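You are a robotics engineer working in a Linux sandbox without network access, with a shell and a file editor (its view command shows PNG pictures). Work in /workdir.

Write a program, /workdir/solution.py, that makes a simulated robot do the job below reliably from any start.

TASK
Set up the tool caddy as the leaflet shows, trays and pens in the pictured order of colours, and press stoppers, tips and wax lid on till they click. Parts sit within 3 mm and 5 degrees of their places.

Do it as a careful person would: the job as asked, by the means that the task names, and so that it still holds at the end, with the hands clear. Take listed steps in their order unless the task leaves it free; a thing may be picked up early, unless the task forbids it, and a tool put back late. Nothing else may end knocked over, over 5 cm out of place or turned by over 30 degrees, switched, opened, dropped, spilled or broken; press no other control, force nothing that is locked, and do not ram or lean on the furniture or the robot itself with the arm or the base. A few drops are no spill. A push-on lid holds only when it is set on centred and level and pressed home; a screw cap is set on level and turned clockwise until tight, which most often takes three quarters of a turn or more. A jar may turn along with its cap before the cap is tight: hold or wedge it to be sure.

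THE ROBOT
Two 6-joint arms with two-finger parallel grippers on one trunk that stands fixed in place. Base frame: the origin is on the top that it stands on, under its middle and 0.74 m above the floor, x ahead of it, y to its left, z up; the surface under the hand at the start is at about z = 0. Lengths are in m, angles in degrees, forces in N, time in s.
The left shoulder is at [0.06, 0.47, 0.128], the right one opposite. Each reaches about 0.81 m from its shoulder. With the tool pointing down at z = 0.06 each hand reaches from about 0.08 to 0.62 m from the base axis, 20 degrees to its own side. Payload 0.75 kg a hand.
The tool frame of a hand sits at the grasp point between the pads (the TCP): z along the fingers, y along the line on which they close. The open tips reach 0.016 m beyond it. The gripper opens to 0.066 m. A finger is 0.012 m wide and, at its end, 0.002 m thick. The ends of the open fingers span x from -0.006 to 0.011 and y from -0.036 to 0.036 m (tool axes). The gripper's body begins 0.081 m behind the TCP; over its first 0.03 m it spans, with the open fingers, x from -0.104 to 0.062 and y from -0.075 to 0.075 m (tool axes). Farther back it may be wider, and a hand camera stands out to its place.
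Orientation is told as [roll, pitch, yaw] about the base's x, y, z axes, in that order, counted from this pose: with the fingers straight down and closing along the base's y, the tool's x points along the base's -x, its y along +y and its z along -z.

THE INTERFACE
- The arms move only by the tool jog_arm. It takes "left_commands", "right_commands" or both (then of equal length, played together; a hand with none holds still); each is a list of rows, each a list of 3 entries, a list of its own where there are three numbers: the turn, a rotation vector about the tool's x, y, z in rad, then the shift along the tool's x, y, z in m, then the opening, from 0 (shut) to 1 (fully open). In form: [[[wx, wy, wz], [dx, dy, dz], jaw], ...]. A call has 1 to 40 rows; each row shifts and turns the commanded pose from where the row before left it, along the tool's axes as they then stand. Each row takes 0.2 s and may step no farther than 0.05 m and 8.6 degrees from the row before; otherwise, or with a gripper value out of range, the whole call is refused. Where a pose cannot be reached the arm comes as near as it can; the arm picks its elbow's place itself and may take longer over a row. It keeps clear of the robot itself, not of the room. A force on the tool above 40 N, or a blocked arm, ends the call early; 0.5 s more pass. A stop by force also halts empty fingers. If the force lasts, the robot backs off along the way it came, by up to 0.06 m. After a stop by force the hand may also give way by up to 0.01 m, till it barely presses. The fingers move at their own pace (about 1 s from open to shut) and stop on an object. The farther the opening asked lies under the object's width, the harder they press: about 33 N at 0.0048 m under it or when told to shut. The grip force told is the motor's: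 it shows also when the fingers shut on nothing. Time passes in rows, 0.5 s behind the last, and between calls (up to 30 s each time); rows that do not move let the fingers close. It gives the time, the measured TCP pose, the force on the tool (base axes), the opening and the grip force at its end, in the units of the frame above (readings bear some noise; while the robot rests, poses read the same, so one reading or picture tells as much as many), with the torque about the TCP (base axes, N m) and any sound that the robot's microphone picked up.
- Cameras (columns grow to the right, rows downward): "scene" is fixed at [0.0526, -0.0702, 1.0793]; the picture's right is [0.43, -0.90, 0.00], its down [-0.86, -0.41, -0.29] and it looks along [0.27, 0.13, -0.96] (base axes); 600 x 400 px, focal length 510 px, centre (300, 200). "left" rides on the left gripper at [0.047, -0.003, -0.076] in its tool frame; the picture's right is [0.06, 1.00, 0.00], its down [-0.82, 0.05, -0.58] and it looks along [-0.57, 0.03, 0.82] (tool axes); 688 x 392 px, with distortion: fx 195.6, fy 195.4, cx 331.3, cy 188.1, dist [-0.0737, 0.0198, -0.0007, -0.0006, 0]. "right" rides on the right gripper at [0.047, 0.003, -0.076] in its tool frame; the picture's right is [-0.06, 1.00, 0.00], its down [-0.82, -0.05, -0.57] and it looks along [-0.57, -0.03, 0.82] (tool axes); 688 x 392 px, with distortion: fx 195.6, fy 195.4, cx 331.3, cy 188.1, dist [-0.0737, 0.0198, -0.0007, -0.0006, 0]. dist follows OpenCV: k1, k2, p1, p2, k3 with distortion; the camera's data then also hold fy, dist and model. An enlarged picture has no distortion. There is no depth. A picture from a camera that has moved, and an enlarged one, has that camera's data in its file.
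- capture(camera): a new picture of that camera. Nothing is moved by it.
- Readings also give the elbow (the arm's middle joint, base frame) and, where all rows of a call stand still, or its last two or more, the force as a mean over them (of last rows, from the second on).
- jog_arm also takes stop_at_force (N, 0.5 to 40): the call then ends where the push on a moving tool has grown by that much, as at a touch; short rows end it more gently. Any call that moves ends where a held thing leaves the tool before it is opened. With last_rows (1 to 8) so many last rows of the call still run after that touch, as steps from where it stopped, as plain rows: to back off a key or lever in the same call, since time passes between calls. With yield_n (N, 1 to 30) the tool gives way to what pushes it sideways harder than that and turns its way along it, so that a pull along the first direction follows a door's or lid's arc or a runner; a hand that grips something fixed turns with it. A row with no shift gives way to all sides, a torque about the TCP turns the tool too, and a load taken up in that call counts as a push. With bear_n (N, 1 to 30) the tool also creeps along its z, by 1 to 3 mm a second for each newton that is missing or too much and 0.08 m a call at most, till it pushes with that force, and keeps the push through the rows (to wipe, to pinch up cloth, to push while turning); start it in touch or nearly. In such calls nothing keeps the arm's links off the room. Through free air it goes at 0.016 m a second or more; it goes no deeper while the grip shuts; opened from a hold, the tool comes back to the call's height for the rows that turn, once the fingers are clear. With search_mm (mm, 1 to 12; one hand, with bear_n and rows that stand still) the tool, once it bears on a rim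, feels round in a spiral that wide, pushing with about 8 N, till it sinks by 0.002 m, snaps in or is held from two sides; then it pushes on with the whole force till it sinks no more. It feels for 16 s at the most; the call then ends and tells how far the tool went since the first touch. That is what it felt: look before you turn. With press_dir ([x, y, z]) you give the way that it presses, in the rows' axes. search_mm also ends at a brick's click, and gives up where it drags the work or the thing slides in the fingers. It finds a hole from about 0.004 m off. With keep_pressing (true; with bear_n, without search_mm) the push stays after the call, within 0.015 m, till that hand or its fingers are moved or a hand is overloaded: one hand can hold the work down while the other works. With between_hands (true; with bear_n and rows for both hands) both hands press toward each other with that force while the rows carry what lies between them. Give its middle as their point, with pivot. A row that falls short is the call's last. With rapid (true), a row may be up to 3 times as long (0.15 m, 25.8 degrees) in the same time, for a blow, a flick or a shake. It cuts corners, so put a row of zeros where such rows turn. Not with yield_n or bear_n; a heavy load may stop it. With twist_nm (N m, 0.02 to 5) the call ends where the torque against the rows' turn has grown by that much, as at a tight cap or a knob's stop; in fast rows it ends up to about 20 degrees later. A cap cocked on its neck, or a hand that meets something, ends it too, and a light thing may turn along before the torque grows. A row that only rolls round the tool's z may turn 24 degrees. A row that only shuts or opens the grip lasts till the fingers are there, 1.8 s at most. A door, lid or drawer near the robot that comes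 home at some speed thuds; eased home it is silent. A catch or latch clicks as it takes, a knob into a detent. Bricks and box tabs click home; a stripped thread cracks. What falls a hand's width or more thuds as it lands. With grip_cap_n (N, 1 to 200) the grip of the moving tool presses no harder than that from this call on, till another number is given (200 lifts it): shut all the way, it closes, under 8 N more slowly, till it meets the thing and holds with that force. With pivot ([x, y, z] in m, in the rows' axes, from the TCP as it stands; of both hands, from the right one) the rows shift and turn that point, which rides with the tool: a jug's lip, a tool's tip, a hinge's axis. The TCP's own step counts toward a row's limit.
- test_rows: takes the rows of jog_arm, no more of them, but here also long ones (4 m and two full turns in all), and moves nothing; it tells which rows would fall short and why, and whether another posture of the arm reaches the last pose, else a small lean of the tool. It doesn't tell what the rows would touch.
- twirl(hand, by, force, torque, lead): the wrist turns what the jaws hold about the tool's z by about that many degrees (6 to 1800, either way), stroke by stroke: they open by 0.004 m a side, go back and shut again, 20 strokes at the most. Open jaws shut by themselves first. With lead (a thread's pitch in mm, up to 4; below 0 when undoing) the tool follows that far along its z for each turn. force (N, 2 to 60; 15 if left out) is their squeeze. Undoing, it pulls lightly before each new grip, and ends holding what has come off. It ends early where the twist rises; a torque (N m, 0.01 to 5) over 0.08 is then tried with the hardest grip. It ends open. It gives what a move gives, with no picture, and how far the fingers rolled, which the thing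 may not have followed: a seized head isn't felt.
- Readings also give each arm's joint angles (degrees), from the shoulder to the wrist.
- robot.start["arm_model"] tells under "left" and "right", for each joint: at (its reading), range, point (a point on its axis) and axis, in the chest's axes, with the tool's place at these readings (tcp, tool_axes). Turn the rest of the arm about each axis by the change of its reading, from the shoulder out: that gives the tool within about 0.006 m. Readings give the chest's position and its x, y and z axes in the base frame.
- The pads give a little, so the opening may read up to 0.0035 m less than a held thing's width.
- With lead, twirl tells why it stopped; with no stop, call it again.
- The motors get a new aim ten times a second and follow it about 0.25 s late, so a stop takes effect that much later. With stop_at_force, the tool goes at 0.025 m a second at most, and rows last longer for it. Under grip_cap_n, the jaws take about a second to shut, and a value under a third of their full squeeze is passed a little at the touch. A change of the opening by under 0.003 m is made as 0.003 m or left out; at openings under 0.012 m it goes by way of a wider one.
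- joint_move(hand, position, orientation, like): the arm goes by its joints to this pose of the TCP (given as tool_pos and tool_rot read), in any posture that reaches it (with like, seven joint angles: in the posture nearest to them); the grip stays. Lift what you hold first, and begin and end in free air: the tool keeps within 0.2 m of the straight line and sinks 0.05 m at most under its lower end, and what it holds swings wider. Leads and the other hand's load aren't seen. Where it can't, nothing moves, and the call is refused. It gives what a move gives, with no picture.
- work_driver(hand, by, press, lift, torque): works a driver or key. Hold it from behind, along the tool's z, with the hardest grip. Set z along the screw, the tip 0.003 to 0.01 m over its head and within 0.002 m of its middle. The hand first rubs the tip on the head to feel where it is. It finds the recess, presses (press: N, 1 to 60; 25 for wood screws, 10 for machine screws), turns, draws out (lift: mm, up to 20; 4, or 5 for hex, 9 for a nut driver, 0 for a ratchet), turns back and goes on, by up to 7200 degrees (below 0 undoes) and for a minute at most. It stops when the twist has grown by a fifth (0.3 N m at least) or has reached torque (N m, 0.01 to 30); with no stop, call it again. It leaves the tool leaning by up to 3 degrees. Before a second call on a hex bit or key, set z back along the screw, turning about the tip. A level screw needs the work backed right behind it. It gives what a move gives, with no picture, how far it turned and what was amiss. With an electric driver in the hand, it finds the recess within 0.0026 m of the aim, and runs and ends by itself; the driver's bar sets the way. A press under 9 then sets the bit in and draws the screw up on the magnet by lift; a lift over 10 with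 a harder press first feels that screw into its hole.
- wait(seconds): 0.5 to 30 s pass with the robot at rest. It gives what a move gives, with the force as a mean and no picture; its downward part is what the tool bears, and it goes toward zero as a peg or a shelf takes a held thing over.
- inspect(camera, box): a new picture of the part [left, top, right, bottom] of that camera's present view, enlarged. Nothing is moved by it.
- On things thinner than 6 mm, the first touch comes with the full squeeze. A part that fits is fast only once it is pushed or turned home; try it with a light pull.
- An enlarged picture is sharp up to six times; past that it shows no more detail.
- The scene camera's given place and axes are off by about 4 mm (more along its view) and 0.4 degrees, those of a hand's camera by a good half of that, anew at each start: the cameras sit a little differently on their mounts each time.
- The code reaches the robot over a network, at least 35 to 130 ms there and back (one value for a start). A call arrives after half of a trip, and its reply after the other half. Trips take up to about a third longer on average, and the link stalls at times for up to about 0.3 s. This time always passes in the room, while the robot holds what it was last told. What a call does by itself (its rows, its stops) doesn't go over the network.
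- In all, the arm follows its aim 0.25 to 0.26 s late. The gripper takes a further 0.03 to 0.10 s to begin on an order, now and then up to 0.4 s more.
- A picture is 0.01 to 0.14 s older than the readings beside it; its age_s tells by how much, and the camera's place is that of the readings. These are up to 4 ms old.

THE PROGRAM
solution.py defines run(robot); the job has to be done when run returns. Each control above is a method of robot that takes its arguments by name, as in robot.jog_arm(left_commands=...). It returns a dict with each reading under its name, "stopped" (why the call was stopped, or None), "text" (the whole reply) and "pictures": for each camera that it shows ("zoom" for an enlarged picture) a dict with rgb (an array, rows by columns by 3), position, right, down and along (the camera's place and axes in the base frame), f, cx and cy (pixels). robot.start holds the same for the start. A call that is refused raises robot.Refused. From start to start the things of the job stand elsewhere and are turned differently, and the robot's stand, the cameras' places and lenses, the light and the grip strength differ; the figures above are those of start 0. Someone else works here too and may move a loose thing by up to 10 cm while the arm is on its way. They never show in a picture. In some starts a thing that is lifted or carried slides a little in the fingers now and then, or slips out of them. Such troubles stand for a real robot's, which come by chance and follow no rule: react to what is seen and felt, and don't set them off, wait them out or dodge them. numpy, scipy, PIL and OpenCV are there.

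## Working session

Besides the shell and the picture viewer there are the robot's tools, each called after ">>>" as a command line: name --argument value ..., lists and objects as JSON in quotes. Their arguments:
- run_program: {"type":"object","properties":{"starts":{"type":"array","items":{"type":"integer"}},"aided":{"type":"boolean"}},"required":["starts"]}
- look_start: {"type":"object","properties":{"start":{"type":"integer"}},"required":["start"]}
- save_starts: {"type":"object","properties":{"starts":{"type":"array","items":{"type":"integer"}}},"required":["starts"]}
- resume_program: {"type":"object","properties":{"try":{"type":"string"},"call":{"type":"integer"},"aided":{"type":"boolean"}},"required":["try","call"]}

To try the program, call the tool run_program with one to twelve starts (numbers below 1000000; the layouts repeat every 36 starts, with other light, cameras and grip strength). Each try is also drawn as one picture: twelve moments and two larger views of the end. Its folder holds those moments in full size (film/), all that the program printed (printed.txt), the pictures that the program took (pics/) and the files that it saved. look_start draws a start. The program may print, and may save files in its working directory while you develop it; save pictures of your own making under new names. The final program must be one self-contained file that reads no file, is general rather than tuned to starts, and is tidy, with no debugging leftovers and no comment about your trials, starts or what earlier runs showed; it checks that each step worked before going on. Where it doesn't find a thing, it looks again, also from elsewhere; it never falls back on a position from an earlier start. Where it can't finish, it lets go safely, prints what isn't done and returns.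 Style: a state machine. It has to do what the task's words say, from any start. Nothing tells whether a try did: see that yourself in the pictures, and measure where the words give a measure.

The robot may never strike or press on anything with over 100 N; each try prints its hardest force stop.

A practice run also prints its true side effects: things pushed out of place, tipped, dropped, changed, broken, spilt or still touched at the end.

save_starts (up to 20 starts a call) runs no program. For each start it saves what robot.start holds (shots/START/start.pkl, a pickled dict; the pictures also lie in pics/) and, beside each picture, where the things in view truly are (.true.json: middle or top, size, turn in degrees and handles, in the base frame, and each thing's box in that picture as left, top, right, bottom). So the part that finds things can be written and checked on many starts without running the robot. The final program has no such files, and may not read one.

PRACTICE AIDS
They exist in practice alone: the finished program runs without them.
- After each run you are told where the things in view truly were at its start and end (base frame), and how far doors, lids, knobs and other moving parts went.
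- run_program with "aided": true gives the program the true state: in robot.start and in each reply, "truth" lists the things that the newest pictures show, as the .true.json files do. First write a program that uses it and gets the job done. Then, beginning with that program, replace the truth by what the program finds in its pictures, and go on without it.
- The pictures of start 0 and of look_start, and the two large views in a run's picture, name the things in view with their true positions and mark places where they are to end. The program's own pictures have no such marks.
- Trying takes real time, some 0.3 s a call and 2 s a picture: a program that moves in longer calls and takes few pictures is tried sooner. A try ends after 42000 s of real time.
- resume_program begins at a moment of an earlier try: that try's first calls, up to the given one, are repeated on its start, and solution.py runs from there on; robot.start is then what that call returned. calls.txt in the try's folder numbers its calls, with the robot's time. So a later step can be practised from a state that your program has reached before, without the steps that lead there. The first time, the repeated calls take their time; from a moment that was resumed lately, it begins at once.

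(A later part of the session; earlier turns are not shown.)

```bash
cd /workdir && cat src/parts.py src/world.py
```

```text
from fit import *

# ---------------------------------------------------- the things of the job

MM = 0.001
POCKET_FLOOR = 0.012
TRAY_SEATS = [pose(None, [x * MM, -0.026, POCKET_FLOOR]) for x in (-96, -32, 32, 96)]
PEN_SEATS = [pose(None, [x * MM, 0.058, POCKET_FLOOR]) for x in (-96, -36, 24)]
POT_SEAT = pose(None, [0.096, 0.058, POCKET_FLOOR])
STOPPER_SEAT = pose(None, [0, 0.0371, 0.003])
LID_SEAT = pose(None, [0, 0, 0.015])
TIP_SEAT = pose(None, [0, 0, 0.104])
PEN_REST_FLOOR = 0.012
# The rest's rails and plate: from and to where along a pen that lies on it, and their height.
PEN_REST = [(0.011, 0.023, 0.021), (0.081, 0.093, 0.021), (0.011, 0.093, 0.006)]


def caddy_shape():
    shape = Shape().prism(rectangle(-132, 132, -83, 83) * MM, 0, 0.018, weights=[0.5, 1], caps=(False, False))
    shape.prism(rectangle(-132, 54, 30, 83) * MM, 0.018, 0.034, weights=[0.5, 1], ends=(Z, Z))
    pocket = mirrored([[23.15, -46.6], [23.15, 12.25], [10.9, 46.65]]) * MM
    for seat in TRAY_SEATS:
        shape.hollow(pocket + seat[:2, 3], POCKET_FLOOR, 0.018)
    for seat in PEN_SEATS:
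        shape.hollow(circle(0.00735, seat[:2, 3]), POCKET_FLOOR, 0.034, curved=True, sides=0, weights=[0, 1])
    return shape.hollow(circle(0.01755, POT_SEAT[:2, 3]), POCKET_FLOOR, 0.018, curved=True, sides=0)


def tray_shape():
    base = mirrored([[22.6, -46], [22.6, 12], [10.5, 46]]) * MM
    wall = mirrored([[22.6, -46], [22.6, 12], [10.55, 28.1], [10.55, 46], [6.05, 46], [6.05, 42.6],
                     [8.45, 42.6], [8.45, 31.7], [6.05, 31.7], [6.05, 29.35], [8.45, 29.35],
                     [8.46, 27.4], [20.5, 11.4], [20.5, -43.8]]) * MM
    shape = Shape().prism(base, 0, 0.002, weights=[0.6, 0.3], sides=0, caps=(True, False))
    return shape.prism(wall, 0.002, 0.017, weights=[0.3, 1], sides=0.5, ends=(Z, Z), caps=(False, False))


def stopper_shape():
    rings = [(6.8, 3.7, 0), (8.1, 5, 2.05), (8.1, 5, 27), (7.15, 4, 28)]
    return Shape().loft([level(rectangle(-x, x, -y, y), z) * MM for x, y, z in rings])


def tip_shape():
    shape = Shape().turned(np.array([(3.1, 1.2), (4.56, 0), (7, 0), (7, 13.06), (4.96, 16.04)]) * MM,
                           weights=[1, 1, 1, 0.5, 1])
    return shape.prism(rectangle(-5.34, 5.34, -1.45, 1.45) * MM, 0.01604, 0.0258, weights=[0, 1])


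def pot_shape():
    profile = np.array([(17, 0), (17, 15), (14.1, 15.01), (14.1, 21), (12.9, 21.01)]) * MM
    return Shape().turned(profile, weights=[1, 1, 0.01, 1, 1])


def lid_shape():
    profile = np.array([(0.5, 9), (14.4, 8.99), (14.41, 0), (17.3, 0), (17.3, 9.6), (16.3, 11)]) * MM
    return Shape().turned(profile, weights=[0, 0, 1, 1, 1, 1], sides=np.array([[0], [0], [0], [1], [1]]))


def pen_shape():
    shape = Shape().turned(np.array([(5, 0), (6.9, 2), (6.9, 98), (5.7, 104)]) * MM, weights=[1, -1, -1, 1])
    nib = np.array([(2.85, 104), (2.85, 109.5), (2.2, 111.2), (1, 112)]) * MM
    return shape.turned(nib, weights=[0, -3, -3, -3], sides=3)


ROUND = 24
ANY_WAY = range(0, 360, 12)
UPRIGHT, UPSIDE_DOWN, ON_Y, ON_X = np.eye(3), rx(180 * RAD), rx(90 * RAD), ry(90 * RAD)


class Kind:
    """A sort of thing.

    turns: how many of its turns about z look alike; sink: how far it goes into its seat;
    slack: how far off it may be aimed; lowest: the least height of the fingers over its foot;
    grips: (closing axis, point, width, cost), where no axis means any across z;
    rests: (orientation, floor, headings to try), the usual one first;
    twins: poses that look much like its own; face: the points whose outline has its colour.
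    """

    def __init__(self, name, shape, colours, turns, sink=0.0, slack=0.001, lowest=0.002, clicks=False,
                 grips=(), rests=(), twins=(), face=None):
        self.name, self.shape, self.colours, self.turns = name, shape, colours, turns
        self.sink, self.slack, self.lowest, self.clicks = sink, slack, lowest, clicks
        self.grips, self.rests, self.twins = grips, rests, twins
        self.group = [(shape, np.eye(4))]
        low, high = shape.vertices.min(0), shape.vertices.max(0)
        self.middle, self.half = (low + high) / 2, (high - low) / 2
        self.corners = box_points(low, high, 1.0)
        self.hull = np.unique(shape.vertices, axis=0)
        self.face = self.hull if face is None else face
        self.skin = np.vstack([self.hull[::1 + len(self.hull) // 60],
                               box_points(low * 0.7, high * [0.7, 0.7, 1], 0.012)])

    def resting(self, R, middle, floor=0.0):
        """The pose with this orientation that has its middle over a point and rests at floor."""
        T = pose(R, np.r_[middle[:2], 0] - R @ self.middle)
        return shifted(T, Z * (floor - apply(T, self.hull)[:, 2].min()))

    def alike(self, T):
        """The poses that can't be told from T."""
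        return [T @ pose(rz(2 * math.pi * k / self.turns)) for k in range(self.turns)]

    def nearest(self, T, other):
        return min(self.alike(T), key=lambda A: -np.trace(A[:3, :3].T @ other[:3, :3]))

    def levelled(self, R):
        """The nearest orientation in which it stays when it is put down."""
        ups = [T[:3, :3] @ rest[2] for T in self.alike(np.eye(4)) for rest, _, _ in self.rests]
        if any(axis is None for axis, *_ in self.grips):
            ups.append(unit(R[2] * [1, 1, 0]))
        up = R @ max(ups, key=lambda up: up @ R[2])
        return rot(unit(np.cross(up, Z)) * math.acos(min(1.0, up[2]))) @ R

    def stands(self, R):
        return self.levelled(R)[2] @ R[2] > 0.95


def box_points(low, high, spacing):
    """Points over the surface of a box, its corners included."""
    axes = [np.linspace(a, b, math.ceil((b - a) / spacing) + 1) for a, b in zip(low, high)]
    grid = np.stack(np.meshgrid(*axes), -1).reshape(-1, 3)
    return grid[(np.isclose(grid, low) | np.isclose(grid, high)).any(1)]


CADDY = Kind("caddy", caddy_shape(), ["wood"], 1)
TRAY = Kind("tray", tray_shape(), ["green", "white", "pink", "blue"], 1, sink=0.006, lowest=0.0085,
            grips=[(X, (0, -0.012, 0.008), 0.0452, 0), (X, (0, 0.037, 0.008), 0.0211, 0.8),
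                   (Y, (0, -0.0449, 0.008), 0.0022, 1.2)],
            rests=[(R, 0.0, ANY_WAY) for R in (UPRIGHT, UPSIDE_DOWN, ON_Y, ON_X, ON_X.T)])
STOPPER = Kind("stopper", stopper_shape(), ["yellow"] * 4, 2, sink=0.014, slack=0.0006, clicks=True,
               grips=[(X, (0, 0, 0.0225), 0.0162, 0), (Y, (0, 0, 0.0225), 0.01, 0.2), (Z, (0, 0, 0.014), 0.028, 0.4)],
               rests=[(R, 0.0, ANY_WAY) for R in (ON_Y, ON_X, UPRIGHT)] + [(UPSIDE_DOWN, 0.0, [])],
               twins=[pose(ry(math.pi), [0, 0, 0.028])])
POT = Kind("wax pot", pot_shape(), ["wax"], ROUND, sink=0.006, slack=0.0008, lowest=0.008,
           grips=[(None, (0, 0, 0.008), 0.034, 0)], face=level(circle(0.0129, count=16), 0.021),
           rests=[(UPRIGHT, 0.0, [0]), (UPSIDE_DOWN, 0.0, [0]), (ON_Y, 0.0, ANY_WAY)])
LID = Kind("lid", lid_shape(), ["red"], ROUND, sink=0.006, slack=0.0005, lowest=0.003, clicks=True,
           grips=[(None, (0, 0, 0.005), 0.035, 0)],
           rests=[(UPRIGHT, 0.0, [0]), (UPSIDE_DOWN, 0.0, [0]), (ON_Y, 0.0, ANY_WAY)])
PEN = Kind("pen", pen_shape(), ["purple", "orange", "teal"], ROUND, sink=0.022,
           grips=[(None, (0, 0, z), 0.0138, cost) for z, cost in ((0.058, 0), (0.046, 0.2), (0.072, 0.3))],
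           rests=[(ON_Y, floor, range(0, 360, 6)) for floor in (PEN_REST_FLOOR, 0.0)],
           twins=[pose(ry(math.pi), [0, 0, 0.104])],
           face=np.vstack([level(circle(0.0069, count=12), z) for z in (0.001, 0.103)]))
TIP = Kind("tip", tip_shape(), ["white"] * 3, 2, sink=0.008, clicks=True,
           grips=[(None, (0, 0, 0.0075), 0.014, 0), (Z, (0, 0, 0.0129), 0.0258, 0.6)],
           rests=[(ON_X, 0.0, ANY_WAY), (UPRIGHT, 0.0, ANY_WAY)],
           twins=[pose(rz(a * RAD)) for a in range(30, 180, 30)])


class Thing:
    """One part: where it is (None if not known), and its seat on the caddy or on its host."""

    def __init__(self, kind, colour, seat, host=None):
        self.kind, self.colour, self.seat, self.host = kind, colour, seat, host
        self.T = None
        self.seated = self.clicked = self.given_up = False
        self.setbacks = self.moves = self.turns = 0
        self.askew, self.tried = 0.0, []

    @property
    def open(self):
        """Whether it is still to be put in its place."""
        return not (self.seated or self.given_up)

    @property
    def name(self):
        if self.host:
            return f"{self.kind.name} of the {self.host.name}"
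        return f"{self.colour} {self.kind.name}" if len(self.kind.colours) > 1 else self.kind.name

    @property
    def middle(self):
        return apply(self.T, self.kind.middle)

    def block(self, T):
        """The part at a pose as an obstacle: the pose of its box's middle and half its size."""
        return T @ pose(None, self.kind.middle), self.kind.half + 0.002 * (not self.seated)

    def corners(self, grow=0.0):
        return apply(self.T, self.kind.corners + grow * np.sign(self.kind.corners - self.kind.middle))


# ------------------------------------------------------------------ the hand

FINGER_END = np.array([0.0037, 0, 0.0153])
# Sections of a finger: z, the span in x, and its inner and outer face beyond the opening.
FINGER = np.array([(15.3, -1.3, 8.7, -0.2, 1.4), (-20, -14.3, 15.5, 3.4, 17.8),
                   (-45, -29, 29, 6, 28), (-80, -24, 24, 8, 28)]) * MM
HAND_BOXES = np.array([[(-25, -78, -104), (25, 78, -80)], [(25, -14, -104), (61, 14, -78)],
                       [(-47, -35, -200), (27, 35, -104)], [(-106, -27, -148), (-47, 27, -106)]]) * MM


def finger_shapes(opening):
    """Both fingers as one shape."""
    shape = Shape()
    for side in (-1, 1):
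        shape.loft(finger_corners(opening, side).reshape(4, -1, 3)[[0, 1, 3, 2]].transpose(1, 0, 2))
    return shape


def finger_corners(opening, side, heights=FINGER[:, 0]):
    x0, x1, inner, outer = (np.interp(-heights, -FINGER[:, 0], FINGER[:, k]) for k in range(1, 5))
    return np.vstack([np.c_[x, side * (opening / 2 + y), heights] for x in (x0, x1) for y in (inner, outer)])
from sight import *

# ------------------------------------------------------ the room and routes

FIRST_MARGIN, TRAVEL_MARGIN = 0.045, 0.018
CLUTTER_HEIGHT, NEAREST_WALL = 0.12, 0.65
MAP_LOW, MAP_HIGH, MAP_CELL = np.array([-0.1, -0.85]), np.array([0.85, 0.95]), 0.004


def block(T, low, high):
    """An obstacle: the pose of a box's middle and half its size."""
    return T @ pose(None, np.add(low, high) / 2), np.subtract(high, low) / 2


def block_corners(box):
    return apply(box[0], box_points(-box[1], box[1], 10.0))


def beam(a, b, radius):
    along = unit(b - a)
    side = unit(np.cross(along, [0.01, 0.02, 1]))
    return block(pose(np.c_[along, side, np.cross(along, side)], a), [-radius] * 3,
                 [np.linalg.norm(b - a) + radius, radius, radius])


def distances(P, boxes):
    """The distance from each point to the nearest box; inside one, it is below zero."""
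    frames, halves = np.array([b[0] for b in boxes]), np.array([b[1] for b in boxes])
    beyond = np.abs((P - frames[:, None, :3, 3]) @ frames[:, :3, :3]) - halves[:, None]
    return (np.linalg.norm(np.maximum(beyond, 0), axis=2) + np.minimum(beyond.max(2), 0)).min(0)


HAND_BODY = np.vstack([box_points(low, high, 0.02) for low, high in HAND_BOXES])


def hand_points(opening):
    """Points over the hand in its own frame, and the room that each one needs."""
    heights = np.array([15.3, 9, 2, -8, -20, -32, -45, -62]) * MM
    fingers = np.stack([finger_corners(opening, side, heights).reshape(2, -1, 3) for side in (-1, 1)], 1)
    fingers = np.vstack([(fingers[0] + s * (fingers[1] - fingers[0])).reshape(-1, 3) for s in (0, 1 / 3, 2 / 3, 1)])
    need = np.r_[0.0008 + 0.07 * (FINGER_END[2] - fingers[:, 2]), np.full(len(HAND_BODY), 0.008)]
    return np.vstack([fingers, HAND_BODY]), need


class World:
    """What is known of the table, and routes for the arms that keep clear of it."""

    def __init__(self, arms):
        self.arms, self.things = arms, []
        self.caddy = self.leaflet = self.clutter = None
        self.middle, self.wall = 0.0, NEAREST_WALL
        self.pen_rest = {}
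        self.margin = FIRST_MARGIN
        self.random = np.random.default_rng(0)
        self.hands, self.open_hand = {}, hand_points(FULL_OPENING)[0][::3]

    def other(self, arm):
        return self.arms[arm is self.arms[0]]

    def fixtures(self):
        """The robot's mast and feet, and the leaflet."""
        star = [rz(turn * RAD) for turn in (0, 45, 90, 135)]
        boxes = [block(pose(R), [-0.051, -0.021, 0], [0.051, 0.021, 0.033]) for R in star]
        boxes += [block(np.eye(4), [-0.034, -0.034, 0], [0.034, 0.034, 0.095]),
                  block(np.eye(4), [-0.022, -0.022, 0], [0.022, 0.022, 1.2])]
        for arm in self.arms:
            foot = arm.chain.shoulder * [1, 1, 0]
            boxes += [block(pose(R, foot), [-0.1, -0.042, 0], [0.1, 0.042, 0.015]) for R in star]
            boxes.append(block(pose(None, foot), [-0.06, -0.06, 0], [0.06, 0.06, 0.17]))
        if self.leaflet is not None:
            boxes.append(block(self.leaflet, [-0.216, -0.006, -0.17], [0.216, 0.303, 0.006]))
        return boxes

    def surroundings(self):
        """The wall, and the room that other kits' leaflets take on either side."""
        sheets = [pose(SHEET_LEAN, [self.wall - before, self.middle + side, 0])
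                  for before, side in ((0.23, -0.9), (0.38, 0.97))]
        return ([block(np.eye(4), [self.wall - 0.005, -2, 0], [self.wall + 0.5, 2, 2])]
                + [block(T, [-0.3, -0.006, -0.17], [0.3, 0.303, 0.03]) for T in sheets])

    def in_area(self, point):
        """Whether a point lies in this job's part of the table."""
        return -0.05 < point[0] < self.wall and abs(point[1] - self.middle) < 0.63

    def arm_blocks(self, arm, q):
        """The boxes round an arm in a posture."""
        _, points, tool = arm.chain.frames(q)
        return ([beam(points[1], points[2], 0.05), beam(points[2], points[3], 0.045),
                 block(tool, [-0.03, -0.06, -0.08], [0.03, 0.06, 0.016])] + [block(tool, *b) for b in HAND_BOXES])

    def caddy_blocks(self):
        if self.caddy is None:
            return []
        return [block(self.caddy, [-0.132, -0.083, 0], [0.132, 0.083, 0.018]),
                block(self.caddy, [-0.132, 0.03, 0], [0.054, 0.083, 0.034])]

    def obstacles(self, arm, skip=()):
        """The boxes that an arm has to keep clear of once the other one is parked."""
        boxes = self.fixtures() + self.surroundings() + self.caddy_blocks() + sum(self.pen_rest.values(), [])
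        boxes += self.arm_blocks(self.other(arm), self.other(arm).parking)
        return boxes + [t.block(t.T) for t in self.things if t.T is not None and t not in skip and t is not arm.thing]

    def free(self, P, boxes):
        """The distance from each point to the table, the boxes and whatever else stands about."""
        low, high = P.min(0) - 0.1, P.max(0) + 0.1
        spans = [(T[:3, 3], np.abs(T[:3, :3]) @ half) for T, half in boxes]
        near = [box for box, (at, span) in zip(boxes, spans) if (at + span > low).all() and (at - span < high).all()]
        room = np.minimum(P[:, 2], distances(P, near) if near else 0.1)
        if self.clutter is None:
            return room
        beside = sample(self.clutter, (P[:, :2] - MAP_LOW) / MAP_CELL)
        return np.minimum(room, np.hypot(beside, np.maximum(P[:, 2] - CLUTTER_HEIGHT, 0)))

    def room(self, arm, q, boxes, opening, load=None, care=1.0):
        """How much more room than care times its need the arm has at q; load is the points of what it holds."""
        key = round(opening, 3)
        if key not in self.hands:
            self.hands[key] = hand_points(key)
        P, need = self.hands[key]
        _, joints, T = arm.chain.frames(q + arm.zeros)
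        forearm = apply(arm.stand, joints[3] + np.linspace(0, 0.8, 8)[:, None] * (joints[2] - joints[3]))
        if load is not None:
            P, need = np.vstack([P, load]), np.r_[need, np.full(len(load), 0.002)]
        P, need = np.vstack([apply(arm.stand @ T, P), forearm]), np.r_[care * need, np.full(len(forearm), 0.05)]
        return float(min((self.free(P, boxes) - need).min(), self.barred(apply(T, self.open_hand))))

    def barred(self, P):
        """How far these points of a hand stay outside the domes that the robot keeps clear round its feet and mast."""
        domes = np.array([[*arm.chain.shoulder[:2], 0.08, 0.121] for arm in self.arms] + [[0, 0, 0.1, 0.06]])
        d = P - domes[:, None, :3]
        d[..., 2] = np.maximum(d[..., 2], 0)
        return (np.linalg.norm(d, axis=2).min(1) - domes[:, 3]).min()

    def route(self, arm, goal, opening, boxes):
        """Joint readings that take the arm to the goal with room to spare, or None."""
        load = apply(arm.hold, arm.thing.kind.skin) if arm.thing else None
        room = lambda q: self.room(arm, q, boxes, opening, load)

        def way_out(q):
            T, best = arm.tool(q), (room(q), [q])
            for way in (Z, unit(Z - T[:3, 2]), -T[:3, 2], unit(Z + unit((arm.chain.shoulder - T[:3, 3]) * [1, 1, 0]))):
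                path, least = [q], min(room(q), 0) - 0.002
                while best[0] < self.margin and len(path) < 16:
                    step = arm.solve(shifted(T, way * 0.012 * len(path)), 0)
                    if step is None or np.abs(step - path[-1]).max() > 0.4 or room(step) < least:
                        break
                    path = path + [step]
                    best = max(best, (room(step) - 0.0002 * len(path), path), key=lambda b: b[0])
            return best

        (first, up), (last, down) = way_out(arm.q), way_out(goal)
        margin = min(self.margin, first, last) - 0.003

        def clear(a, b):
            count = int(np.abs(b - a) @ [0.6, 0.6, 0.45, 0.2, 0.25, 0.12] / 0.025) + 2
            return all(room(a + (b - a) * k / count) >= margin for k in self.random.permutation(np.arange(1, count)))

        a, b = up[-1], down[-1]
        for vias in self.detours(arm, a, b):
            stops = [a] + vias + [b]
            if all(room(q) >= margin for q in vias) and all(clear(p, q) for p, q in zip(stops, stops[1:])):
                corners = [q for via in vias for q in (via, via)]
                return up[1:] + [a] * (len(up) > 1) + corners + [b] * (len(down) > 1) + down[::-1]
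        return None

    def reach(self, arm, goal, opening=None):
        """Takes an arm to a posture, after the other one has been parked; tells whether there was a way."""
        path = None if goal is None else self.route(arm, goal, max(arm.width, opening or 0), self.obstacles(arm))
        if path is not None:
            self.park(self.other(arm))
            arm.follow(path + [goal], opening)
        return path is not None

    def travel(self, arm, tool, opening=None):
        """Takes an arm to a pose of its tool."""
        if not self.reach(arm, arm.solve(tool, 0), opening):
            trace("no way", arm.name, arm.q / RAD, tool[:3, 3] * 1000, arm.solve(tool, 0) is not None)
            raise Setback("there is no free way")

    def lowest(self, arm):
        """The tool's pose straight below its present one at which the part in the hand is about to touch."""
        boxes, load, tool = self.obstacles(arm), apply(arm.hold, arm.thing.kind.skin), arm.tool()
        while True:
            q = arm.solve(shifted(tool, -0.002 * Z), 0)
            if q is None or self.room(arm, q, boxes, arm.width, load) <= -0.002:
                return tool
            tool = shifted(tool, -0.002 * Z)

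    def park(self, arm):
        if np.abs(arm.q - arm.parking).max() > 5 * RAD:
            other = self.other(arm)
            path = self.route(arm, arm.parking, arm.width, self.obstacles(arm) + self.arm_blocks(other, other.q))
            if path is None:
                raise Setback(f"the {arm.name} arm can't get clear")
            arm.follow(path + [arm.parking])

    def detours(self, arm, a, b):
        """Lists of stops between two postures, the shortest first."""
        yield []
        raised = lambda q, by: arm.solve(shifted(arm.tool(q), by))
        options = []
        for height in (0.03, 0.06, 0.1, 0.15, 0.22):
            for back in (0, 0.07, 0.14):
                by = np.array([-back, 0, height])
                options += [[raised(a + (b - a) * s, by)] for s in (0.5, 0.25, 0.75)]
                options += [[raised(a, by)], [raised(b, by)], [raised(a, by), raised(b, by)]]
        for _ in range(150):
            stops = a + (b - a) * np.sort(self.random.random((2, 1)), 0)
            stops += self.random.normal([0, -0.3, 0, 0, 0, 0], 0.35, (2, 6))
            options.append([arm.solve(arm.tool(q)) for q in stops])
        length = lambda vias: np.linalg.norm(np.diff([a] + vias + [b], axis=0) * [3, 3, 3, 1, 1, 1], axis=1).sum()
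        hubs = [arm.parking] + [arm.solve(pose(TOOL_DOWN, [0.3, arm.chain.shoulder[1] * s, 0.3])) for s in (0.6, 0.2)]
        for hub in (hub for hub in hubs if hub is not None):
            options += [[hub], [np.r_[hub[:3], a[3:]], np.r_[hub[:3], b[3:]]]]
        yield from sorted((vias for vias in options if all(q is not None for q in vias)), key=length)

    def in_sight(self, eye, point, boxes):
        """Whether no box stands between the eye and the point."""
        steps = np.linspace(0.012, 0.4, 50)
        line = point + steps[steps < np.linalg.norm(eye - point), None] * unit(eye - point)
        return distances(line, boxes).min() > 0.001

    def vantages(self, arm, target, distance, tilts, skip=(), lowest=0.0):
        """Postures from which the camera sees a target, with the direction from the target to the camera."""
        boxes, found = self.obstacles(arm), []
        screens = self.obstacles(arm, skip)
        for tilt in tilts:
            for bearing in range(0, 360, 30) if tilt else [0]:
                way = rz(bearing * RAD) @ ry(tilt * RAD) @ Z
                eye = target + distance * way
                if self.in_sight(eye, target, screens):
                    poses = [arm.aimed(eye, target, rz(roll * RAD) @ X) for roll in range(10, 360, 30)]
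                    found += [(arm.solve(T), way) for T in poses if T[2, 3] > lowest]
        found = [(q, way) for q, way in found if q is not None]
        return found, lambda q: self.room(arm, q, boxes, FULL_OPENING) > self.margin + 0.003

    def screen(self, view, skip=(), caddy=True):
        """The pixels of a view that the robot, the leaflet, the caddy and the known parts cover."""
        boxes = self.fixtures() + (self.caddy_blocks() if caddy else [])
        boxes += self.arm_blocks(self.other(view.arm), self.other(view.arm).parking)
        _, joints, _ = view.arm.chain.frames(view.q)
        bodies = [block_corners(b) for b in boxes + [beam(joints[1], joints[2], 0.045)]]
        bodies += [apply(t.T, t.kind.hull) for t in self.things if t.T is not None and t not in skip]
        return cover(view, bodies, 2) | finger_mask(view)

    def put(self, thing, T):
        """Notes where a part lies, and the piece of the rest under a pen that lies on it."""
        thing.T = T
        if thing.kind is PEN and abs(T[2, 2]) < 0.1 and abs(T[2, 3] - PEN_REST_FLOOR - 0.007) < 0.003:
            foot = pose(rz(heading(T[:3, 2])), T[:3, 3] * [1, 1, 0])
            self.pen_rest[thing] = [block(foot, [x0, -0.03, 0], [x1, 0.03, z]) for x0, x1, z in PEN_REST]

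    def put_caddy(self, T):
        """Notes where the caddy stands, with what is seated on it."""
        for thing in self.things:
            if thing.seated:
                thing.T = T @ inv(self.caddy) @ thing.T
        self.caddy = T

    def place_of(self, thing):
        """The pose that a part is to have."""
        host = thing.host
        return (self.caddy if not host else host.T if host.seated else self.place_of(host)) @ thing.seat

    def bodies(self, skip=()):
        """The shapes and poses of the caddy and what is seated on it."""
        return [(CADDY.shape, self.caddy)] + [(t.kind.shape, t.T) for t in self.things if t.seated and t not in skip]

    def assembly(self):
        """The same in the caddy's own frame."""
        return [(shape, inv(self.caddy) @ T) for shape, T in self.bodies()]

    def map_clutter(self, views, caddies):
        """Notes where coloured things stand that aren't the job's; the caddy may have had any of these poses."""
        shape = tuple(((MAP_HIGH - MAP_LOW) / MAP_CELL).astype(int)[::-1])
        own = [block_corners(b) for b in sum(self.pen_rest.values(), [])] + [apply(T, CADDY.corners) for T in caddies]
        masks = [cv2.dilate(self.screen(v) | cover(v, own), np.ones((19, 19), np.uint8)) for v in views]
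        image, seen = flatten(views, pose(None, np.r_[MAP_LOW, 0]), shape, MAP_CELL, masks)
        _, saturation, value = hsv(image)
        there = (seen & (saturation > 0.33) & (value > 0.2)).astype(np.uint8)
        there = cv2.morphologyEx(there, cv2.MORPH_OPEN, np.ones((3, 3), np.uint8))
        self.clutter = cv2.distanceTransform(1 - there, cv2.DIST_L2, 5) * MAP_CELL
```

```bash
cd /workdir && cat src/arm.py && sed -n 1,50p src/fit.py && sed -n 120,348p src/fit.py
```

```text
from parts import *

# ---------------------------------------------------------------- the arms

FULL_OPENING = 0.066
RESERVE = 4 * RAD


class Setback(Exception):
    """A step did not work; the job looks again and goes on from there."""


class Arm:
    """One arm with its hand camera: calibrated kinematics and moves that allow for friction."""

    # Prior spreads: the stand's shift and turn, the joints' zeros, the camera's shift and turn.
    SPREAD = np.r_[0.006, 0.006, 0.002, np.array([0.3, 0.3, 0.3, 1.5, 0.4, 0.5, 2.5, 2.5, 2.5]) * RAD,
                   [0.003] * 3, [0.25 * RAD] * 3]
    STIFFNESS = np.array([200.0, 280.0, 330.0, 70.0, 95.0, 30.0])

    def __init__(self, robot, name):
        start = robot.start
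        self.robot, self.name = robot, name
        self.chain = Chain(start["arm_model"][name], start["chest position"])
        self.note(start)
        self.aim, self.bias, self.jaw = self.q.copy(), np.zeros(6), 1.0
        self.optics = {k: v for k, v in start["pictures"][name].items() if k != "rgb"}
        self.size = np.array(start["pictures"][name]["rgb"].shape[1::-1])
        self.drawn_mount = inv(self.chain.forward(self.q)) @ camera_of(self.optics)
        self.calibrate(np.zeros(len(self.SPREAD)))
        self.grey = self.thing = self.hold = self.goal = None
        self.clicks, self.push, self.astray = 0, 0.0, False
        self.parking = self.solve(pose(TOOL_DOWN, [0.3, self.chain.shoulder[1], 0.3]))

    # Kinematics

    def calibrate(self, errors):
        self.errors = errors
        shoulder = pose(None, self.chain.shoulder)
        self.stand = nudged(shoulder, errors[:6]) @ inv(shoulder)
        self.zeros = errors[6:12]
        self.mount = nudged(self.drawn_mount, errors[12:])

    def tool(self, q=None):
        """The true pose of the tool at these joint readings."""
        return self.stand @ self.chain.forward((self.q if q is None else q) + self.zeros)

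    def camera(self, q=None):
        return self.tool(q) @ self.mount

    def solve(self, T, reserve=RESERVE):
        """Joint readings for a true tool pose; None within reserve of a joint's end or of a singular posture."""
        q = self.chain.solve(inv(self.stand) @ T)
        if q is None:
            return None
        q = q - self.zeros
        left = min(self.chain.margin(q) - 2 * RAD, q[2] - 24 * RAD, q[4] - 8 * RAD, 146 * RAD - abs(q[3]))
        return q if left > reserve else None

    def line(self, start, goal, step=0.01, rows=1):
        """Joint readings along a straight move of the tool; None if it leaves the reach."""
        distance, angle = gap(start, goal)
        count = max(rows, math.ceil(distance / step), math.ceil(angle / (3 * RAD)))
        path = [self.solve(blend(start, goal, (k + 1) / count), 0) for k in range(count)]
        if any(q is None for q in path) or np.abs(np.diff(path, axis=0)).max(initial=0) > 0.6:
            return None
        return path

    # Friction

    def play(self, q):
        """Where each joint rests against its aim under gravity, and half its dead band."""
        axes, points, T = self.chain.frames(q)
        torque = np.zeros(6)
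        for weight, at, last in ((7.8, 0.3 * points[1] + 0.7 * points[2], 2),
                                 (7.4, (points[2] + points[3]) / 2, 3),
                                 (8.3, apply(T, [-0.018, 0, -0.115]), 6)):
            torque[:last] -= weight * np.cross(axes, at - points)[:last, 2]
        sag = np.array([0, 0.22, 0.4, -0.05, -0.04, 0]) + np.array([0, 0.153, 0, 0.6, 0.6, 0.5]) * torque
        band = np.array([0.13, 0.5 + 0.08 * abs(torque[1]), 0.42, 0.15, 0.22, 0.14])
        return sag * RAD, band * RAD

    def lead(self):
        """How far each aim lies ahead of its joint."""
        return self.aim - self.q + self.play(self.q)[0] - self.bias

    # Commands

    def fuse(self, reading):
        """The joint angles that agree best with their own readings and with a reading of the tool."""
        T = self.chain.forward(self.joints)
        miss = np.r_[reading[:3, 3] - T[:3, 3], rotvec(reading[:3, :3] @ T[:3, :3].T)]
        J = self.chain.jacobian(self.joints)
        noise = spread(0.00012, 0.12)
        return self.joints + np.linalg.solve(J.T @ noise @ J + np.eye(6) / (0.04 * RAD) ** 2, J.T @ noise @ miss)

    def note(self, reply):
        self.joints = np.array(reply[self.name + "_joint angles"])[Chain.USED] * RAD
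        self.q = self.fuse(pose(from_rpy(reply[self.name + "_tool_rot"]), reply[self.name + "_tool_pos"]))
        self.width = reply[self.name + "_grip_width"]
        self.force = np.array(reply.get(self.name + "_mean force") or reply[self.name + "_wrist_force"])
        self.reply = reply

    def reset(self, q):
        """Goes to q by the joints, after which the arm's aim is known again."""
        T = self.chain.forward(q)
        self.note(self.robot.joint_move(hand=self.name, position=T[:3, 3].tolist(), orientation=to_rpy(T),
                                        like=np.insert(q / RAD, 2, 0.0).tolist()))
        self.aim, self.bias, self.push, self.astray = q.copy(), np.zeros(6), 0.0, False

    def regain(self):
        """After a call that was cut short: lifts the tool clear and makes the arm's aim known again."""
        self.aim, self.push, self.astray = self.q.copy(), 0.0, False
        tool = self.tool()
        for way in (Z, -tool[:3, 2]):
            path = self.line(tool, shifted(tool, 0.03 * way))
            if path:
                self.follow(path, free=False)
                break
        self.reset(self.q)

    def send(self, aims, opening=None):
        """Plays joint aims as rows."""
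        self.jaw = self.jaw if opening is None else float(np.clip(opening / FULL_OPENING, 0, 1))
        rows, at, before = [], self.chain.forward(self.aim), self.aim
        for aim in aims:
            count = int(np.abs(aim - before).max() / (10 * RAD))
            while True:
                count += 1
                marks = [self.chain.forward(before + (aim - before) * k / count) for k in range(count + 1)]
                if (np.max([gap(a, b) for a, b in zip(marks, marks[1:])], 0) < (0.045, 8 * RAD)).all():
                    break
            for mark in marks[1:]:
                step = offset_of(at, mark).round(4)
                rows.append([step[3:].tolist(), step[:3].tolist(), self.jaw])
                at = nudged(at, step)
            before = aim
        self.astray = True
        for first in range(0, len(rows), 40):
            self.note(self.robot.jog_arm(**{self.name + "_commands": rows[first:first + 40]}))
            self.clicks += any(line.startswith("heard") and ("click" in line or "snap" in line)
                               for line in self.reply["text"].splitlines())
            trace_sound(self.reply)
            if self.reply["stopped"] or "out of reach" in self.reply["text"]:
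                raise Setback(self.reply["stopped"] or "the arm fell short")
        self.aim, self.astray = before, False

    def follow(self, path, opening=None, free=True, push=0.0):
        """Takes the joints along a path, each led through its dead band first; push is added to their aims."""
        lead, start = self.lead() - self.push, self.q
        aims, before, run = [], start, np.zeros(6)
        for q in path:
            move = q - before
            sag, band = self.play(q)
            way = np.sign(move)
            least = band * np.where(np.abs(run + move) > 1.0 * RAD, 1.0, 0.9)
            wanted = np.where(np.abs(move) > 0.015 * RAD, way * np.clip(way * lead, least, band + 0.3 * RAD),
                              np.clip(lead, -0.8 * band, 0.8 * band))
            if not aims and np.abs(wanted - lead).max() > 0.2 * RAD:
                aims.append(start - self.play(start)[0] + self.bias + lead + 0.8 * (wanted - lead) + self.push)
            aims.append(q - sag + self.bias + wanted + push)
            run = np.where(run * move >= 0, run + move, move)
            lead, before = wanted, q
        self.push = push
        self.send(aims, opening)
        trace_move(self, start, path[-1], free)
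        if free:
            slid = np.abs(run) - np.sign(run) * (before - self.q) > 1.0 * RAD
            self.bias += 0.25 * np.where(slid, self.lead() - np.sign(run) * self.play(self.q)[1], 0)

    def move(self, *poses, step=0.01, rows=3, opening=None, free=True):
        """Takes the tool along straight lines through these poses."""
        path, at = [], self.tool() if free else self.goal
        for T in poses:
            piece = self.line(at, T, step, rows)
            if piece is None:
                raise Setback("a straight move is out of reach")
            path, at = path + piece, T
        self.goal = at
        self.follow(path, opening, free)

    def settle(self, T, point, tolerance):
        """Moves until a point of the tool is where pose T has it, within tolerance (twice that in height)."""
        for tries in range(12):
            self.move(T)
            miss = apply(self.tool(), point) - apply(T, point)
            trace("settle", miss * 1000)
            if np.linalg.norm(miss * [1, 1, 0.5]) < tolerance + 0.00007 * tries:
                break

    def grip(self, opening):
        self.send([self.aim], opening)

    def bear(self, T, point, force):
        """Heads for a pose, pushing with a force (base axes) at a point of the tool."""
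        q = self.solve(T, 0)
        if q is None:
            raise Setback("a push is out of reach")
        axes, points, tool = self.chain.frames(self.q + self.zeros)
        self.goal = T
        self.follow([q] * 4, free=False, push=np.cross(axes, apply(tool, point) - points) @ force / self.STIFFNESS)

    def ease(self):
        """Takes all push off the tool, where it stands."""
        self.push, self.goal = 0.0, self.tool()
        self.send([self.q - self.play(self.q)[0] + self.bias] * 2)

    # Pictures

    def aimed(self, eye, target, up):
        """The tool pose that puts the camera at eye, with the target in the part of its view above the fingers."""
        along = unit(np.subtract(target, eye))
        right = unit(np.cross(along, up))
        return pose(np.c_[right, np.cross(along, right), along] @ rx(-27 * RAD), eye) @ inv(self.mount)

    def look(self, points=None, most=6.0):
        """An enlarged picture that holds these points (base frame), or the whole view."""
        low, high = np.zeros(2), self.size.astype(float)
        if points is not None:
            C = apply(inv(self.camera()), points)
            xy = np.clip(C[:, :2] / np.maximum(C[:, 2:], 0.01), -2, 2)
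            square = np.minimum((xy ** 2).sum(1, keepdims=True), 4)
            k1, k2 = self.optics["dist"][:2]
            uv = xy * (1 + k1 * square + k2 * square ** 2) * self.optics["f"] + [self.optics["cx"], self.optics["cy"]]
            uv = np.clip(uv, 0, self.size)
            half = self.size * max(0.5 / most, (np.ptp(uv, axis=0) / self.size).max() / 2)
            middle = np.clip((uv.min(0) + uv.max(0)) / 2, half, self.size - half)
            low, high = middle - half, middle + half
        return self.zoom(np.r_[low, high])

    def zoom(self, box):
        picture = self.robot.inspect(camera=self.name, box=[int(round(b)) for b in box])["pictures"]["zoom"]
        q = self.fuse(camera_of(picture) @ inv(self.drawn_mount))
        view = View(picture, self.camera(q))
        view.arm, view.q, view.opening = self, q, self.width
        view.held = [(self.thing.kind.shape, self.tool(q) @ self.hold)] if self.thing else []
        trace_view(view)
        return view
from geom import *

# ------------------------------------------------------ pictures and models

class View:
    """An undistorted picture with its pinhole camera (pose: camera to base)."""

    def __init__(self, picture, camera_pose=None):
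        self.rgb = np.ascontiguousarray(picture["rgb"])
        self.height, self.width = self.rgb.shape[:2]
        self.f = float(picture["f"])
        self.centre = np.array([picture["cx"], picture["cy"]], float) - 0.5
        self.pose = camera_of(picture) if camera_pose is None else camera_pose
        self.cache = {}

    def project(self, P):
        C = apply(inv(self.pose), P)
        return self.f * C[..., :2] / np.maximum(C[..., 2:], 1e-4) + self.centre

    def rays(self, uv):
        d = (np.asarray(uv, float) - self.centre) / self.f
        return np.concatenate([d, np.ones(d.shape[:-1] + (1,))], -1) @ self.pose[:3, :3].T

    def on_level(self, uv, z):
        """Where the rays through these pixels meet the level plane at height z."""
        d, eye = self.rays(uv), self.pose[:3, 3]
        return eye + d * ((z - eye[2]) / np.minimum(d[..., 2:], -1e-6))

    def inside(self, uv, border=0):
        return ((uv[..., 0] >= border) & (uv[..., 0] <= self.width - 1 - border)
                & (uv[..., 1] >= border) & (uv[..., 1] <= self.height - 1 - border))

    def pixels_per_m(self, point):
        return self.f / max(0.02, apply(inv(self.pose), point)[2])

    def smooth(self, sigma):
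        """Blurred brightness and two colour differences."""
        if sigma not in self.cache:
            mix = np.array([[0.33, 0.34, 0.33], [0.7, -0.7, 0], [0.4, 0.4, -0.8]], np.float32)
            image = cv2.transform(self.rgb.astype(np.float32), mix)
            self.cache[sigma] = cv2.GaussianBlur(image, (0, 0), sigma)
        return self.cache[sigma]


def camera_of(picture):
    u, _, vt = np.linalg.svd(np.array([picture["right"], picture["down"], picture["along"]]).T)
    return pose(u @ vt, picture["position"])


def sample(image, uv):
        sight /= np.linalg.norm(sight, axis=1, keepdims=True)
        front1, front2 = (n1 * sight).sum(1) > 0, (n2 * sight).sum(1) > 0
        concave = (np.cross(n1, n2) * (b - a)).sum(1) > 1e-9
        seen = np.where(self.outline_only, (front1 ^ front2) & ~concave,
                        np.where(concave, front1 & front2, front1 | front2))
        length = np.linalg.norm(np.cross(b - a, sight), axis=1) * seen
        ends = np.cumsum(length)
        marks = np.arange(spacing / 2, ends[-1], spacing)
        index = np.searchsorted(ends, marks)
        return index, 1 - (ends[index] - marks) / length[index]

    def at(self, index, share):
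        a, b = self.edges[index, 0], self.edges[index, 1]
        return a + share[:, None] * (b - a), (b - a) / np.linalg.norm(b - a, axis=1, keepdims=True)

    def hides(self, P, eye, clear=0.0006):
        """Which of the points (in this shape's frame) the shape hides from the eye."""
        a, b, c = (self.triangles - eye).transpose(1, 0, 2)
        sides = np.stack([np.cross(a, b), np.cross(b, c), np.cross(c, a)])
        volume = (sides[0] * c).sum(1)
        sides = (sides * np.sign(volume)[:, None]).astype(np.float32)
        d = P - eye
        reach = np.linalg.norm(d, axis=1)
        s0, s1, s2 = (d / reach[:, None]).astype(np.float32) @ sides.transpose(0, 2, 1)
        hit = (s0 > 0) & (s1 > 0) & (s2 > 0)
        return (hit & (np.abs(volume) < (s0 + s1 + s2) * (reach[:, None] - clear))).any(1)


def level(outline, z):
    outline = np.asarray(outline, float)
    return np.c_[outline, np.full(len(outline), z)]


def circle(radius, centre=(0, 0), count=48):
    a = np.arange(count) * 2 * math.pi / count
    return np.c_[np.cos(a), np.sin(a)] * radius + centre


def rectangle(x0, x1, y0, y1):
    return np.array([[x0, y0], [x1, y0], [x1, y1], [x0, y1]], float)


def mirrored(half):
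    """A whole outline from its right half, given from front to back."""
    half = np.asarray(half, float)
    return np.vstack([half, half[::-1] * [-1, 1]])


# ------------------------------------------------------------ edge fitting

def cover(view, bodies, grow=0):
    """Mask of the pixels that convex bodies (arrays of corners in the base frame) cover."""
    mask = np.zeros((view.height, view.width), np.uint8)
    for corners in bodies:
        ahead = apply(inv(view.pose), corners)[:, 2] > 0.004
        if ahead.sum() >= 3:
            uv = np.clip(view.project(corners[ahead]), -8000, 8000)
            cv2.fillConvexPoly(mask, cv2.convexHull(np.round(uv).astype(np.int32)), 1)
    return cv2.dilate(mask, np.ones((2 * grow + 1,) * 2, np.uint8)) if grow else mask


class Trace:
    """The visible edge points of posed shapes in one view, and the picture's edges near them."""

    def __init__(self, view, T, group, blockers=(), mask=None, count=320):
        self.view = view
        bodies = [(shape, T @ place) for shape, place in group] + list(blockers)
        eye = view.pose[:3, 3]
        middle = view.on_level([view.width / 2, view.height / 2], T[2, 3])
        size = max(np.ptp(shape.vertices, axis=0).max() for shape, _ in group)
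        near = T[:3, 3] if size < 0.15 or np.linalg.norm(middle - T[:3, 3]) > 0.2 else middle
        self.scale = view.pixels_per_m(near)
        spacing = max(3.0 / self.scale, min(size, view.width / self.scale) / 90)
        found = []
        for shape, place in group:
            index, share = shape.points(apply(inv(T @ place), eye), spacing)
            P, D = shape.at(index, share)
            found.append(np.c_[apply(place, P), D @ place[:3, :3].T, shape.weight[index]])
        rows = np.vstack(found)
        world = apply(T, rows[:, :3])
        uv = view.project(world)
        keep = view.inside(uv, 3) & (apply(inv(view.pose), world)[:, 2] > 0.02)
        if mask is not None:
            keep &= sample(mask, uv) == 0
        rows = rows[keep]
        rows = rows[np.unique(np.linspace(0, len(rows) - 1, min(len(rows), 2 * count)).astype(int))]
        for shape, place in bodies:
            if len(rows):
                back = inv(place)
                rows = rows[~shape.hides(apply(back @ T, rows[:, :3]), apply(back, eye))]
        self.P, self.D, self.weight = rows[:, :3], rows[:, 3:6], rows[:, 6]

    def __len__(self):
        return len(self.P)

    def lines(self, T):
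        """Picture positions and unit normals of the points at this pose."""
        uv = self.view.project(apply(T, self.P))
        along = self.view.project(apply(T, self.P + 1e-4 * self.D)) - uv
        along /= np.linalg.norm(along, axis=1, keepdims=True) + 1e-12
        return uv, along[:, ::-1] * [1, -1]

    def search(self, T, radius, most=4):
        """Finds the strongest edges of the picture across each point, within radius pixels."""
        self.uv, self.normal = self.lines(T)
        step = 0.5 if radius <= 8 else 1.0 if radius <= 20 else 2.0
        steps = np.arange(-radius - 2 * step, radius + 2.5 * step, step)
        across = self.uv[:, None] + steps[:, None] * self.normal[:, None]
        along = self.normal[:, None, ::-1] * [1, -1] * (1 + step)
        image = self.view.smooth(0.4 + 0.8 * step)
        profile = sum(sample(image, across + k * along) for k in (-1, 0, 1)) / 3
        slope = np.linalg.norm(profile[:, 2:] - profile[:, :-2], axis=2) / (2 * step)
        before, here, behind = slope[:, :-2], slope[:, 1:-1], slope[:, 2:]
        contrast = here * (0.6 + 0.8 * step) / (25 + profile[:, 2:-2, 0])
        contrast = np.where((here >= before) & (here > behind), contrast, 0)
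        best = np.argsort(-contrast, axis=1)[:, :most]
        pick = lambda a: np.take_along_axis(a, best, 1)
        bend = np.minimum(pick(before) - 2 * pick(here) + pick(behind), -1e-6)
        self.offset = steps[2:-2][best] + step * np.clip((pick(before) - pick(behind)) / (2 * bend), -1, 1)
        self.strength = pick(contrast) ** 2 / (pick(contrast) ** 2 + 0.02 ** 2)

    def match(self, T, sigma):
        """Distance to the likeliest edges, the weight of each point, and the Jacobian."""
        M = inv(self.view.pose) @ T
        C = apply(M, self.P)
        uv = self.view.f * C[:, :2] / C[:, 2:] + self.view.centre
        miss = self.offset - ((uv - self.uv) * self.normal).sum(1, keepdims=True)
        likely = self.strength * np.exp(-0.5 * (miss / sigma) ** 2)
        total = likely.sum(1) + 1e-9
        pull = np.c_[self.normal, -(self.normal * C[:, :2]).sum(1) / C[:, 2]] * (self.view.f / C[:, 2:])
        pull = pull @ M[:3, :3]
        return ((likely * miss).sum(1) / total, self.weight * total / (total + 0.3),
                np.c_[pull, np.cross(self.P, pull)])

    def best_shift(self, T, radius):
        """The shift in the picture, within radius pixels, that puts most points on edges."""
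        step = max(1.0, radius / 12)
        image = self.view.smooth(round(0.4 + 0.6 * step, 1))
        light = (0.6 + 0.6 * step) / (25 + image[..., :1])
        gx = cv2.Sobel(image, -1, 1, 0, ksize=1) * light / 2
        gy = cv2.Sobel(image, -1, 0, 1, ksize=1) * light / 2
        tensor = np.stack([(gx * gx).sum(2), (gx * gy).sum(2), (gy * gy).sum(2)], 2)
        few = slice(None, None, 1 + len(self) // 160)
        uv, n = (a[few] for a in self.lines(T))
        span = np.arange(-radius, radius + step / 2, step)
        shifts = np.stack(np.meshgrid(span, span), -1).reshape(-1, 2)
        t = sample(tensor, uv + shifts[:, None])
        across = t[..., 0] * n[:, 0] ** 2 + 2 * t[..., 1] * n[:, 0] * n[:, 1] + t[..., 2] * n[:, 1] ** 2
        power = np.maximum(across - 3 * (t[..., 0] + t[..., 2] - across), 0)
        score = (power / (power + 0.035 ** 2)) @ self.weight[few]
        return shifts[np.argmax(score * (1 - 0.12 * (shifts ** 2).sum(1) / radius ** 2))]


def nudged(T, step):
    return T @ pose(rot(step[3:]), step[:3])


def offset_of(T0, T):
    D = inv(T0) @ T
    return np.r_[D[:3, 3], rotvec(D)]


class Fit:
    """A fitted pose, the share of edge points that the picture bears out, and its information."""

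    def __init__(self, T, score=0.0, information=None, traces=()):
        self.T, self.score, self.traces = T, score, traces
        self.information = np.zeros((6, 6)) if information is None else information


def best_fit(fits):
    return max(fits, key=lambda fit: fit.score)


def fit_pose(views, group, T0, prior, reach, blockers=(), masks=None, slide=0.0):
    """Fits rigidly joined shapes to the edges in the views.

    prior is the 6 x 6 information about the pose (shift, then turn, in its own axes),
    reach how far (m) an edge may lie from its guess, slide how far the whole may.
    """
    masks = masks or [None] * len(views)
    T = T0

    def visible():
        found = [Trace(v, T, group, blockers, m) for v, m in zip(views, masks)]
        return [t for t in found if len(t) >= 12]

    traces = visible()
    if traces and slide:
        first = traces[0]
        shift = first.best_shift(T, max(4.0, slide * first.scale))
        uv, normal = first.lines(T)
        first.search(T, 2)
        J = first.match(T, 1.0)[2]
        H = J.T @ J / len(J) * 4 + prior + np.diag([0, 0, 0, 1e5, 1e5, 1e5])
        T = nudged(T, np.linalg.solve(H, J.T @ (normal @ shift) / len(J) * 4))
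        traces = visible()
    H = np.zeros((6, 6))
    for stage, share in enumerate((1.0, 0.45, 0.0)):
        if stage == 2:
            traces = visible()
        if not traces:
            return Fit(T0)
        radii = [float(np.clip(reach * share * t.scale, 3.0, 40.0)) for t in traces]
        for t, radius in zip(traces, radii):
            t.search(T, radius)
        for narrowing in (0.55, 0.55, 0.45, 0.45, 0.35, 0.3, 0.25, 0.25):
            H, g = np.zeros((6, 6)), np.zeros(6)
            for t, radius in zip(traces, radii):
                sigma = max(0.8, radius * narrowing)
                miss, weight, J = t.match(T, sigma)
                weight = weight * min(1.0, 40 / len(t)) / (0.5 * sigma) ** 2
                H += (J.T * weight) @ J
                g += J.T @ (weight * miss)
            T = nudged(T, np.linalg.solve(H + prior, g - prior @ offset_of(T0, T)))
    weights = [t.match(T, 1.0)[1].sum() * 1.3 / t.weight.sum() for t in traces]
    return Fit(T, float(np.average(weights, weights=[len(t) for t in traces])), H, traces)


def freed(information, roll):
    """The information about a pose that may also have rolled by so many degrees about its own z."""
    return np.linalg.inv(np.linalg.inv(information) + np.diag([0, 0, 0, 0, 0, (roll * RAD) ** 2]))


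def spread(shift, turn, frame=np.eye(4)):
    """Information for a pose of which a frame is known to these shifts (m) and turns (degrees) in its own axes."""
    into = np.kron(np.eye(2), frame[:3, :3].T)
    into[:3, 3:] = frame[:3, :3].T @ np.cross(np.eye(3), frame[:3, 3]).T
    return into.T @ np.diag(1 / np.r_[np.broadcast_to(shift, 3), np.broadcast_to(turn, 3) * RAD] ** 2) @ into
```

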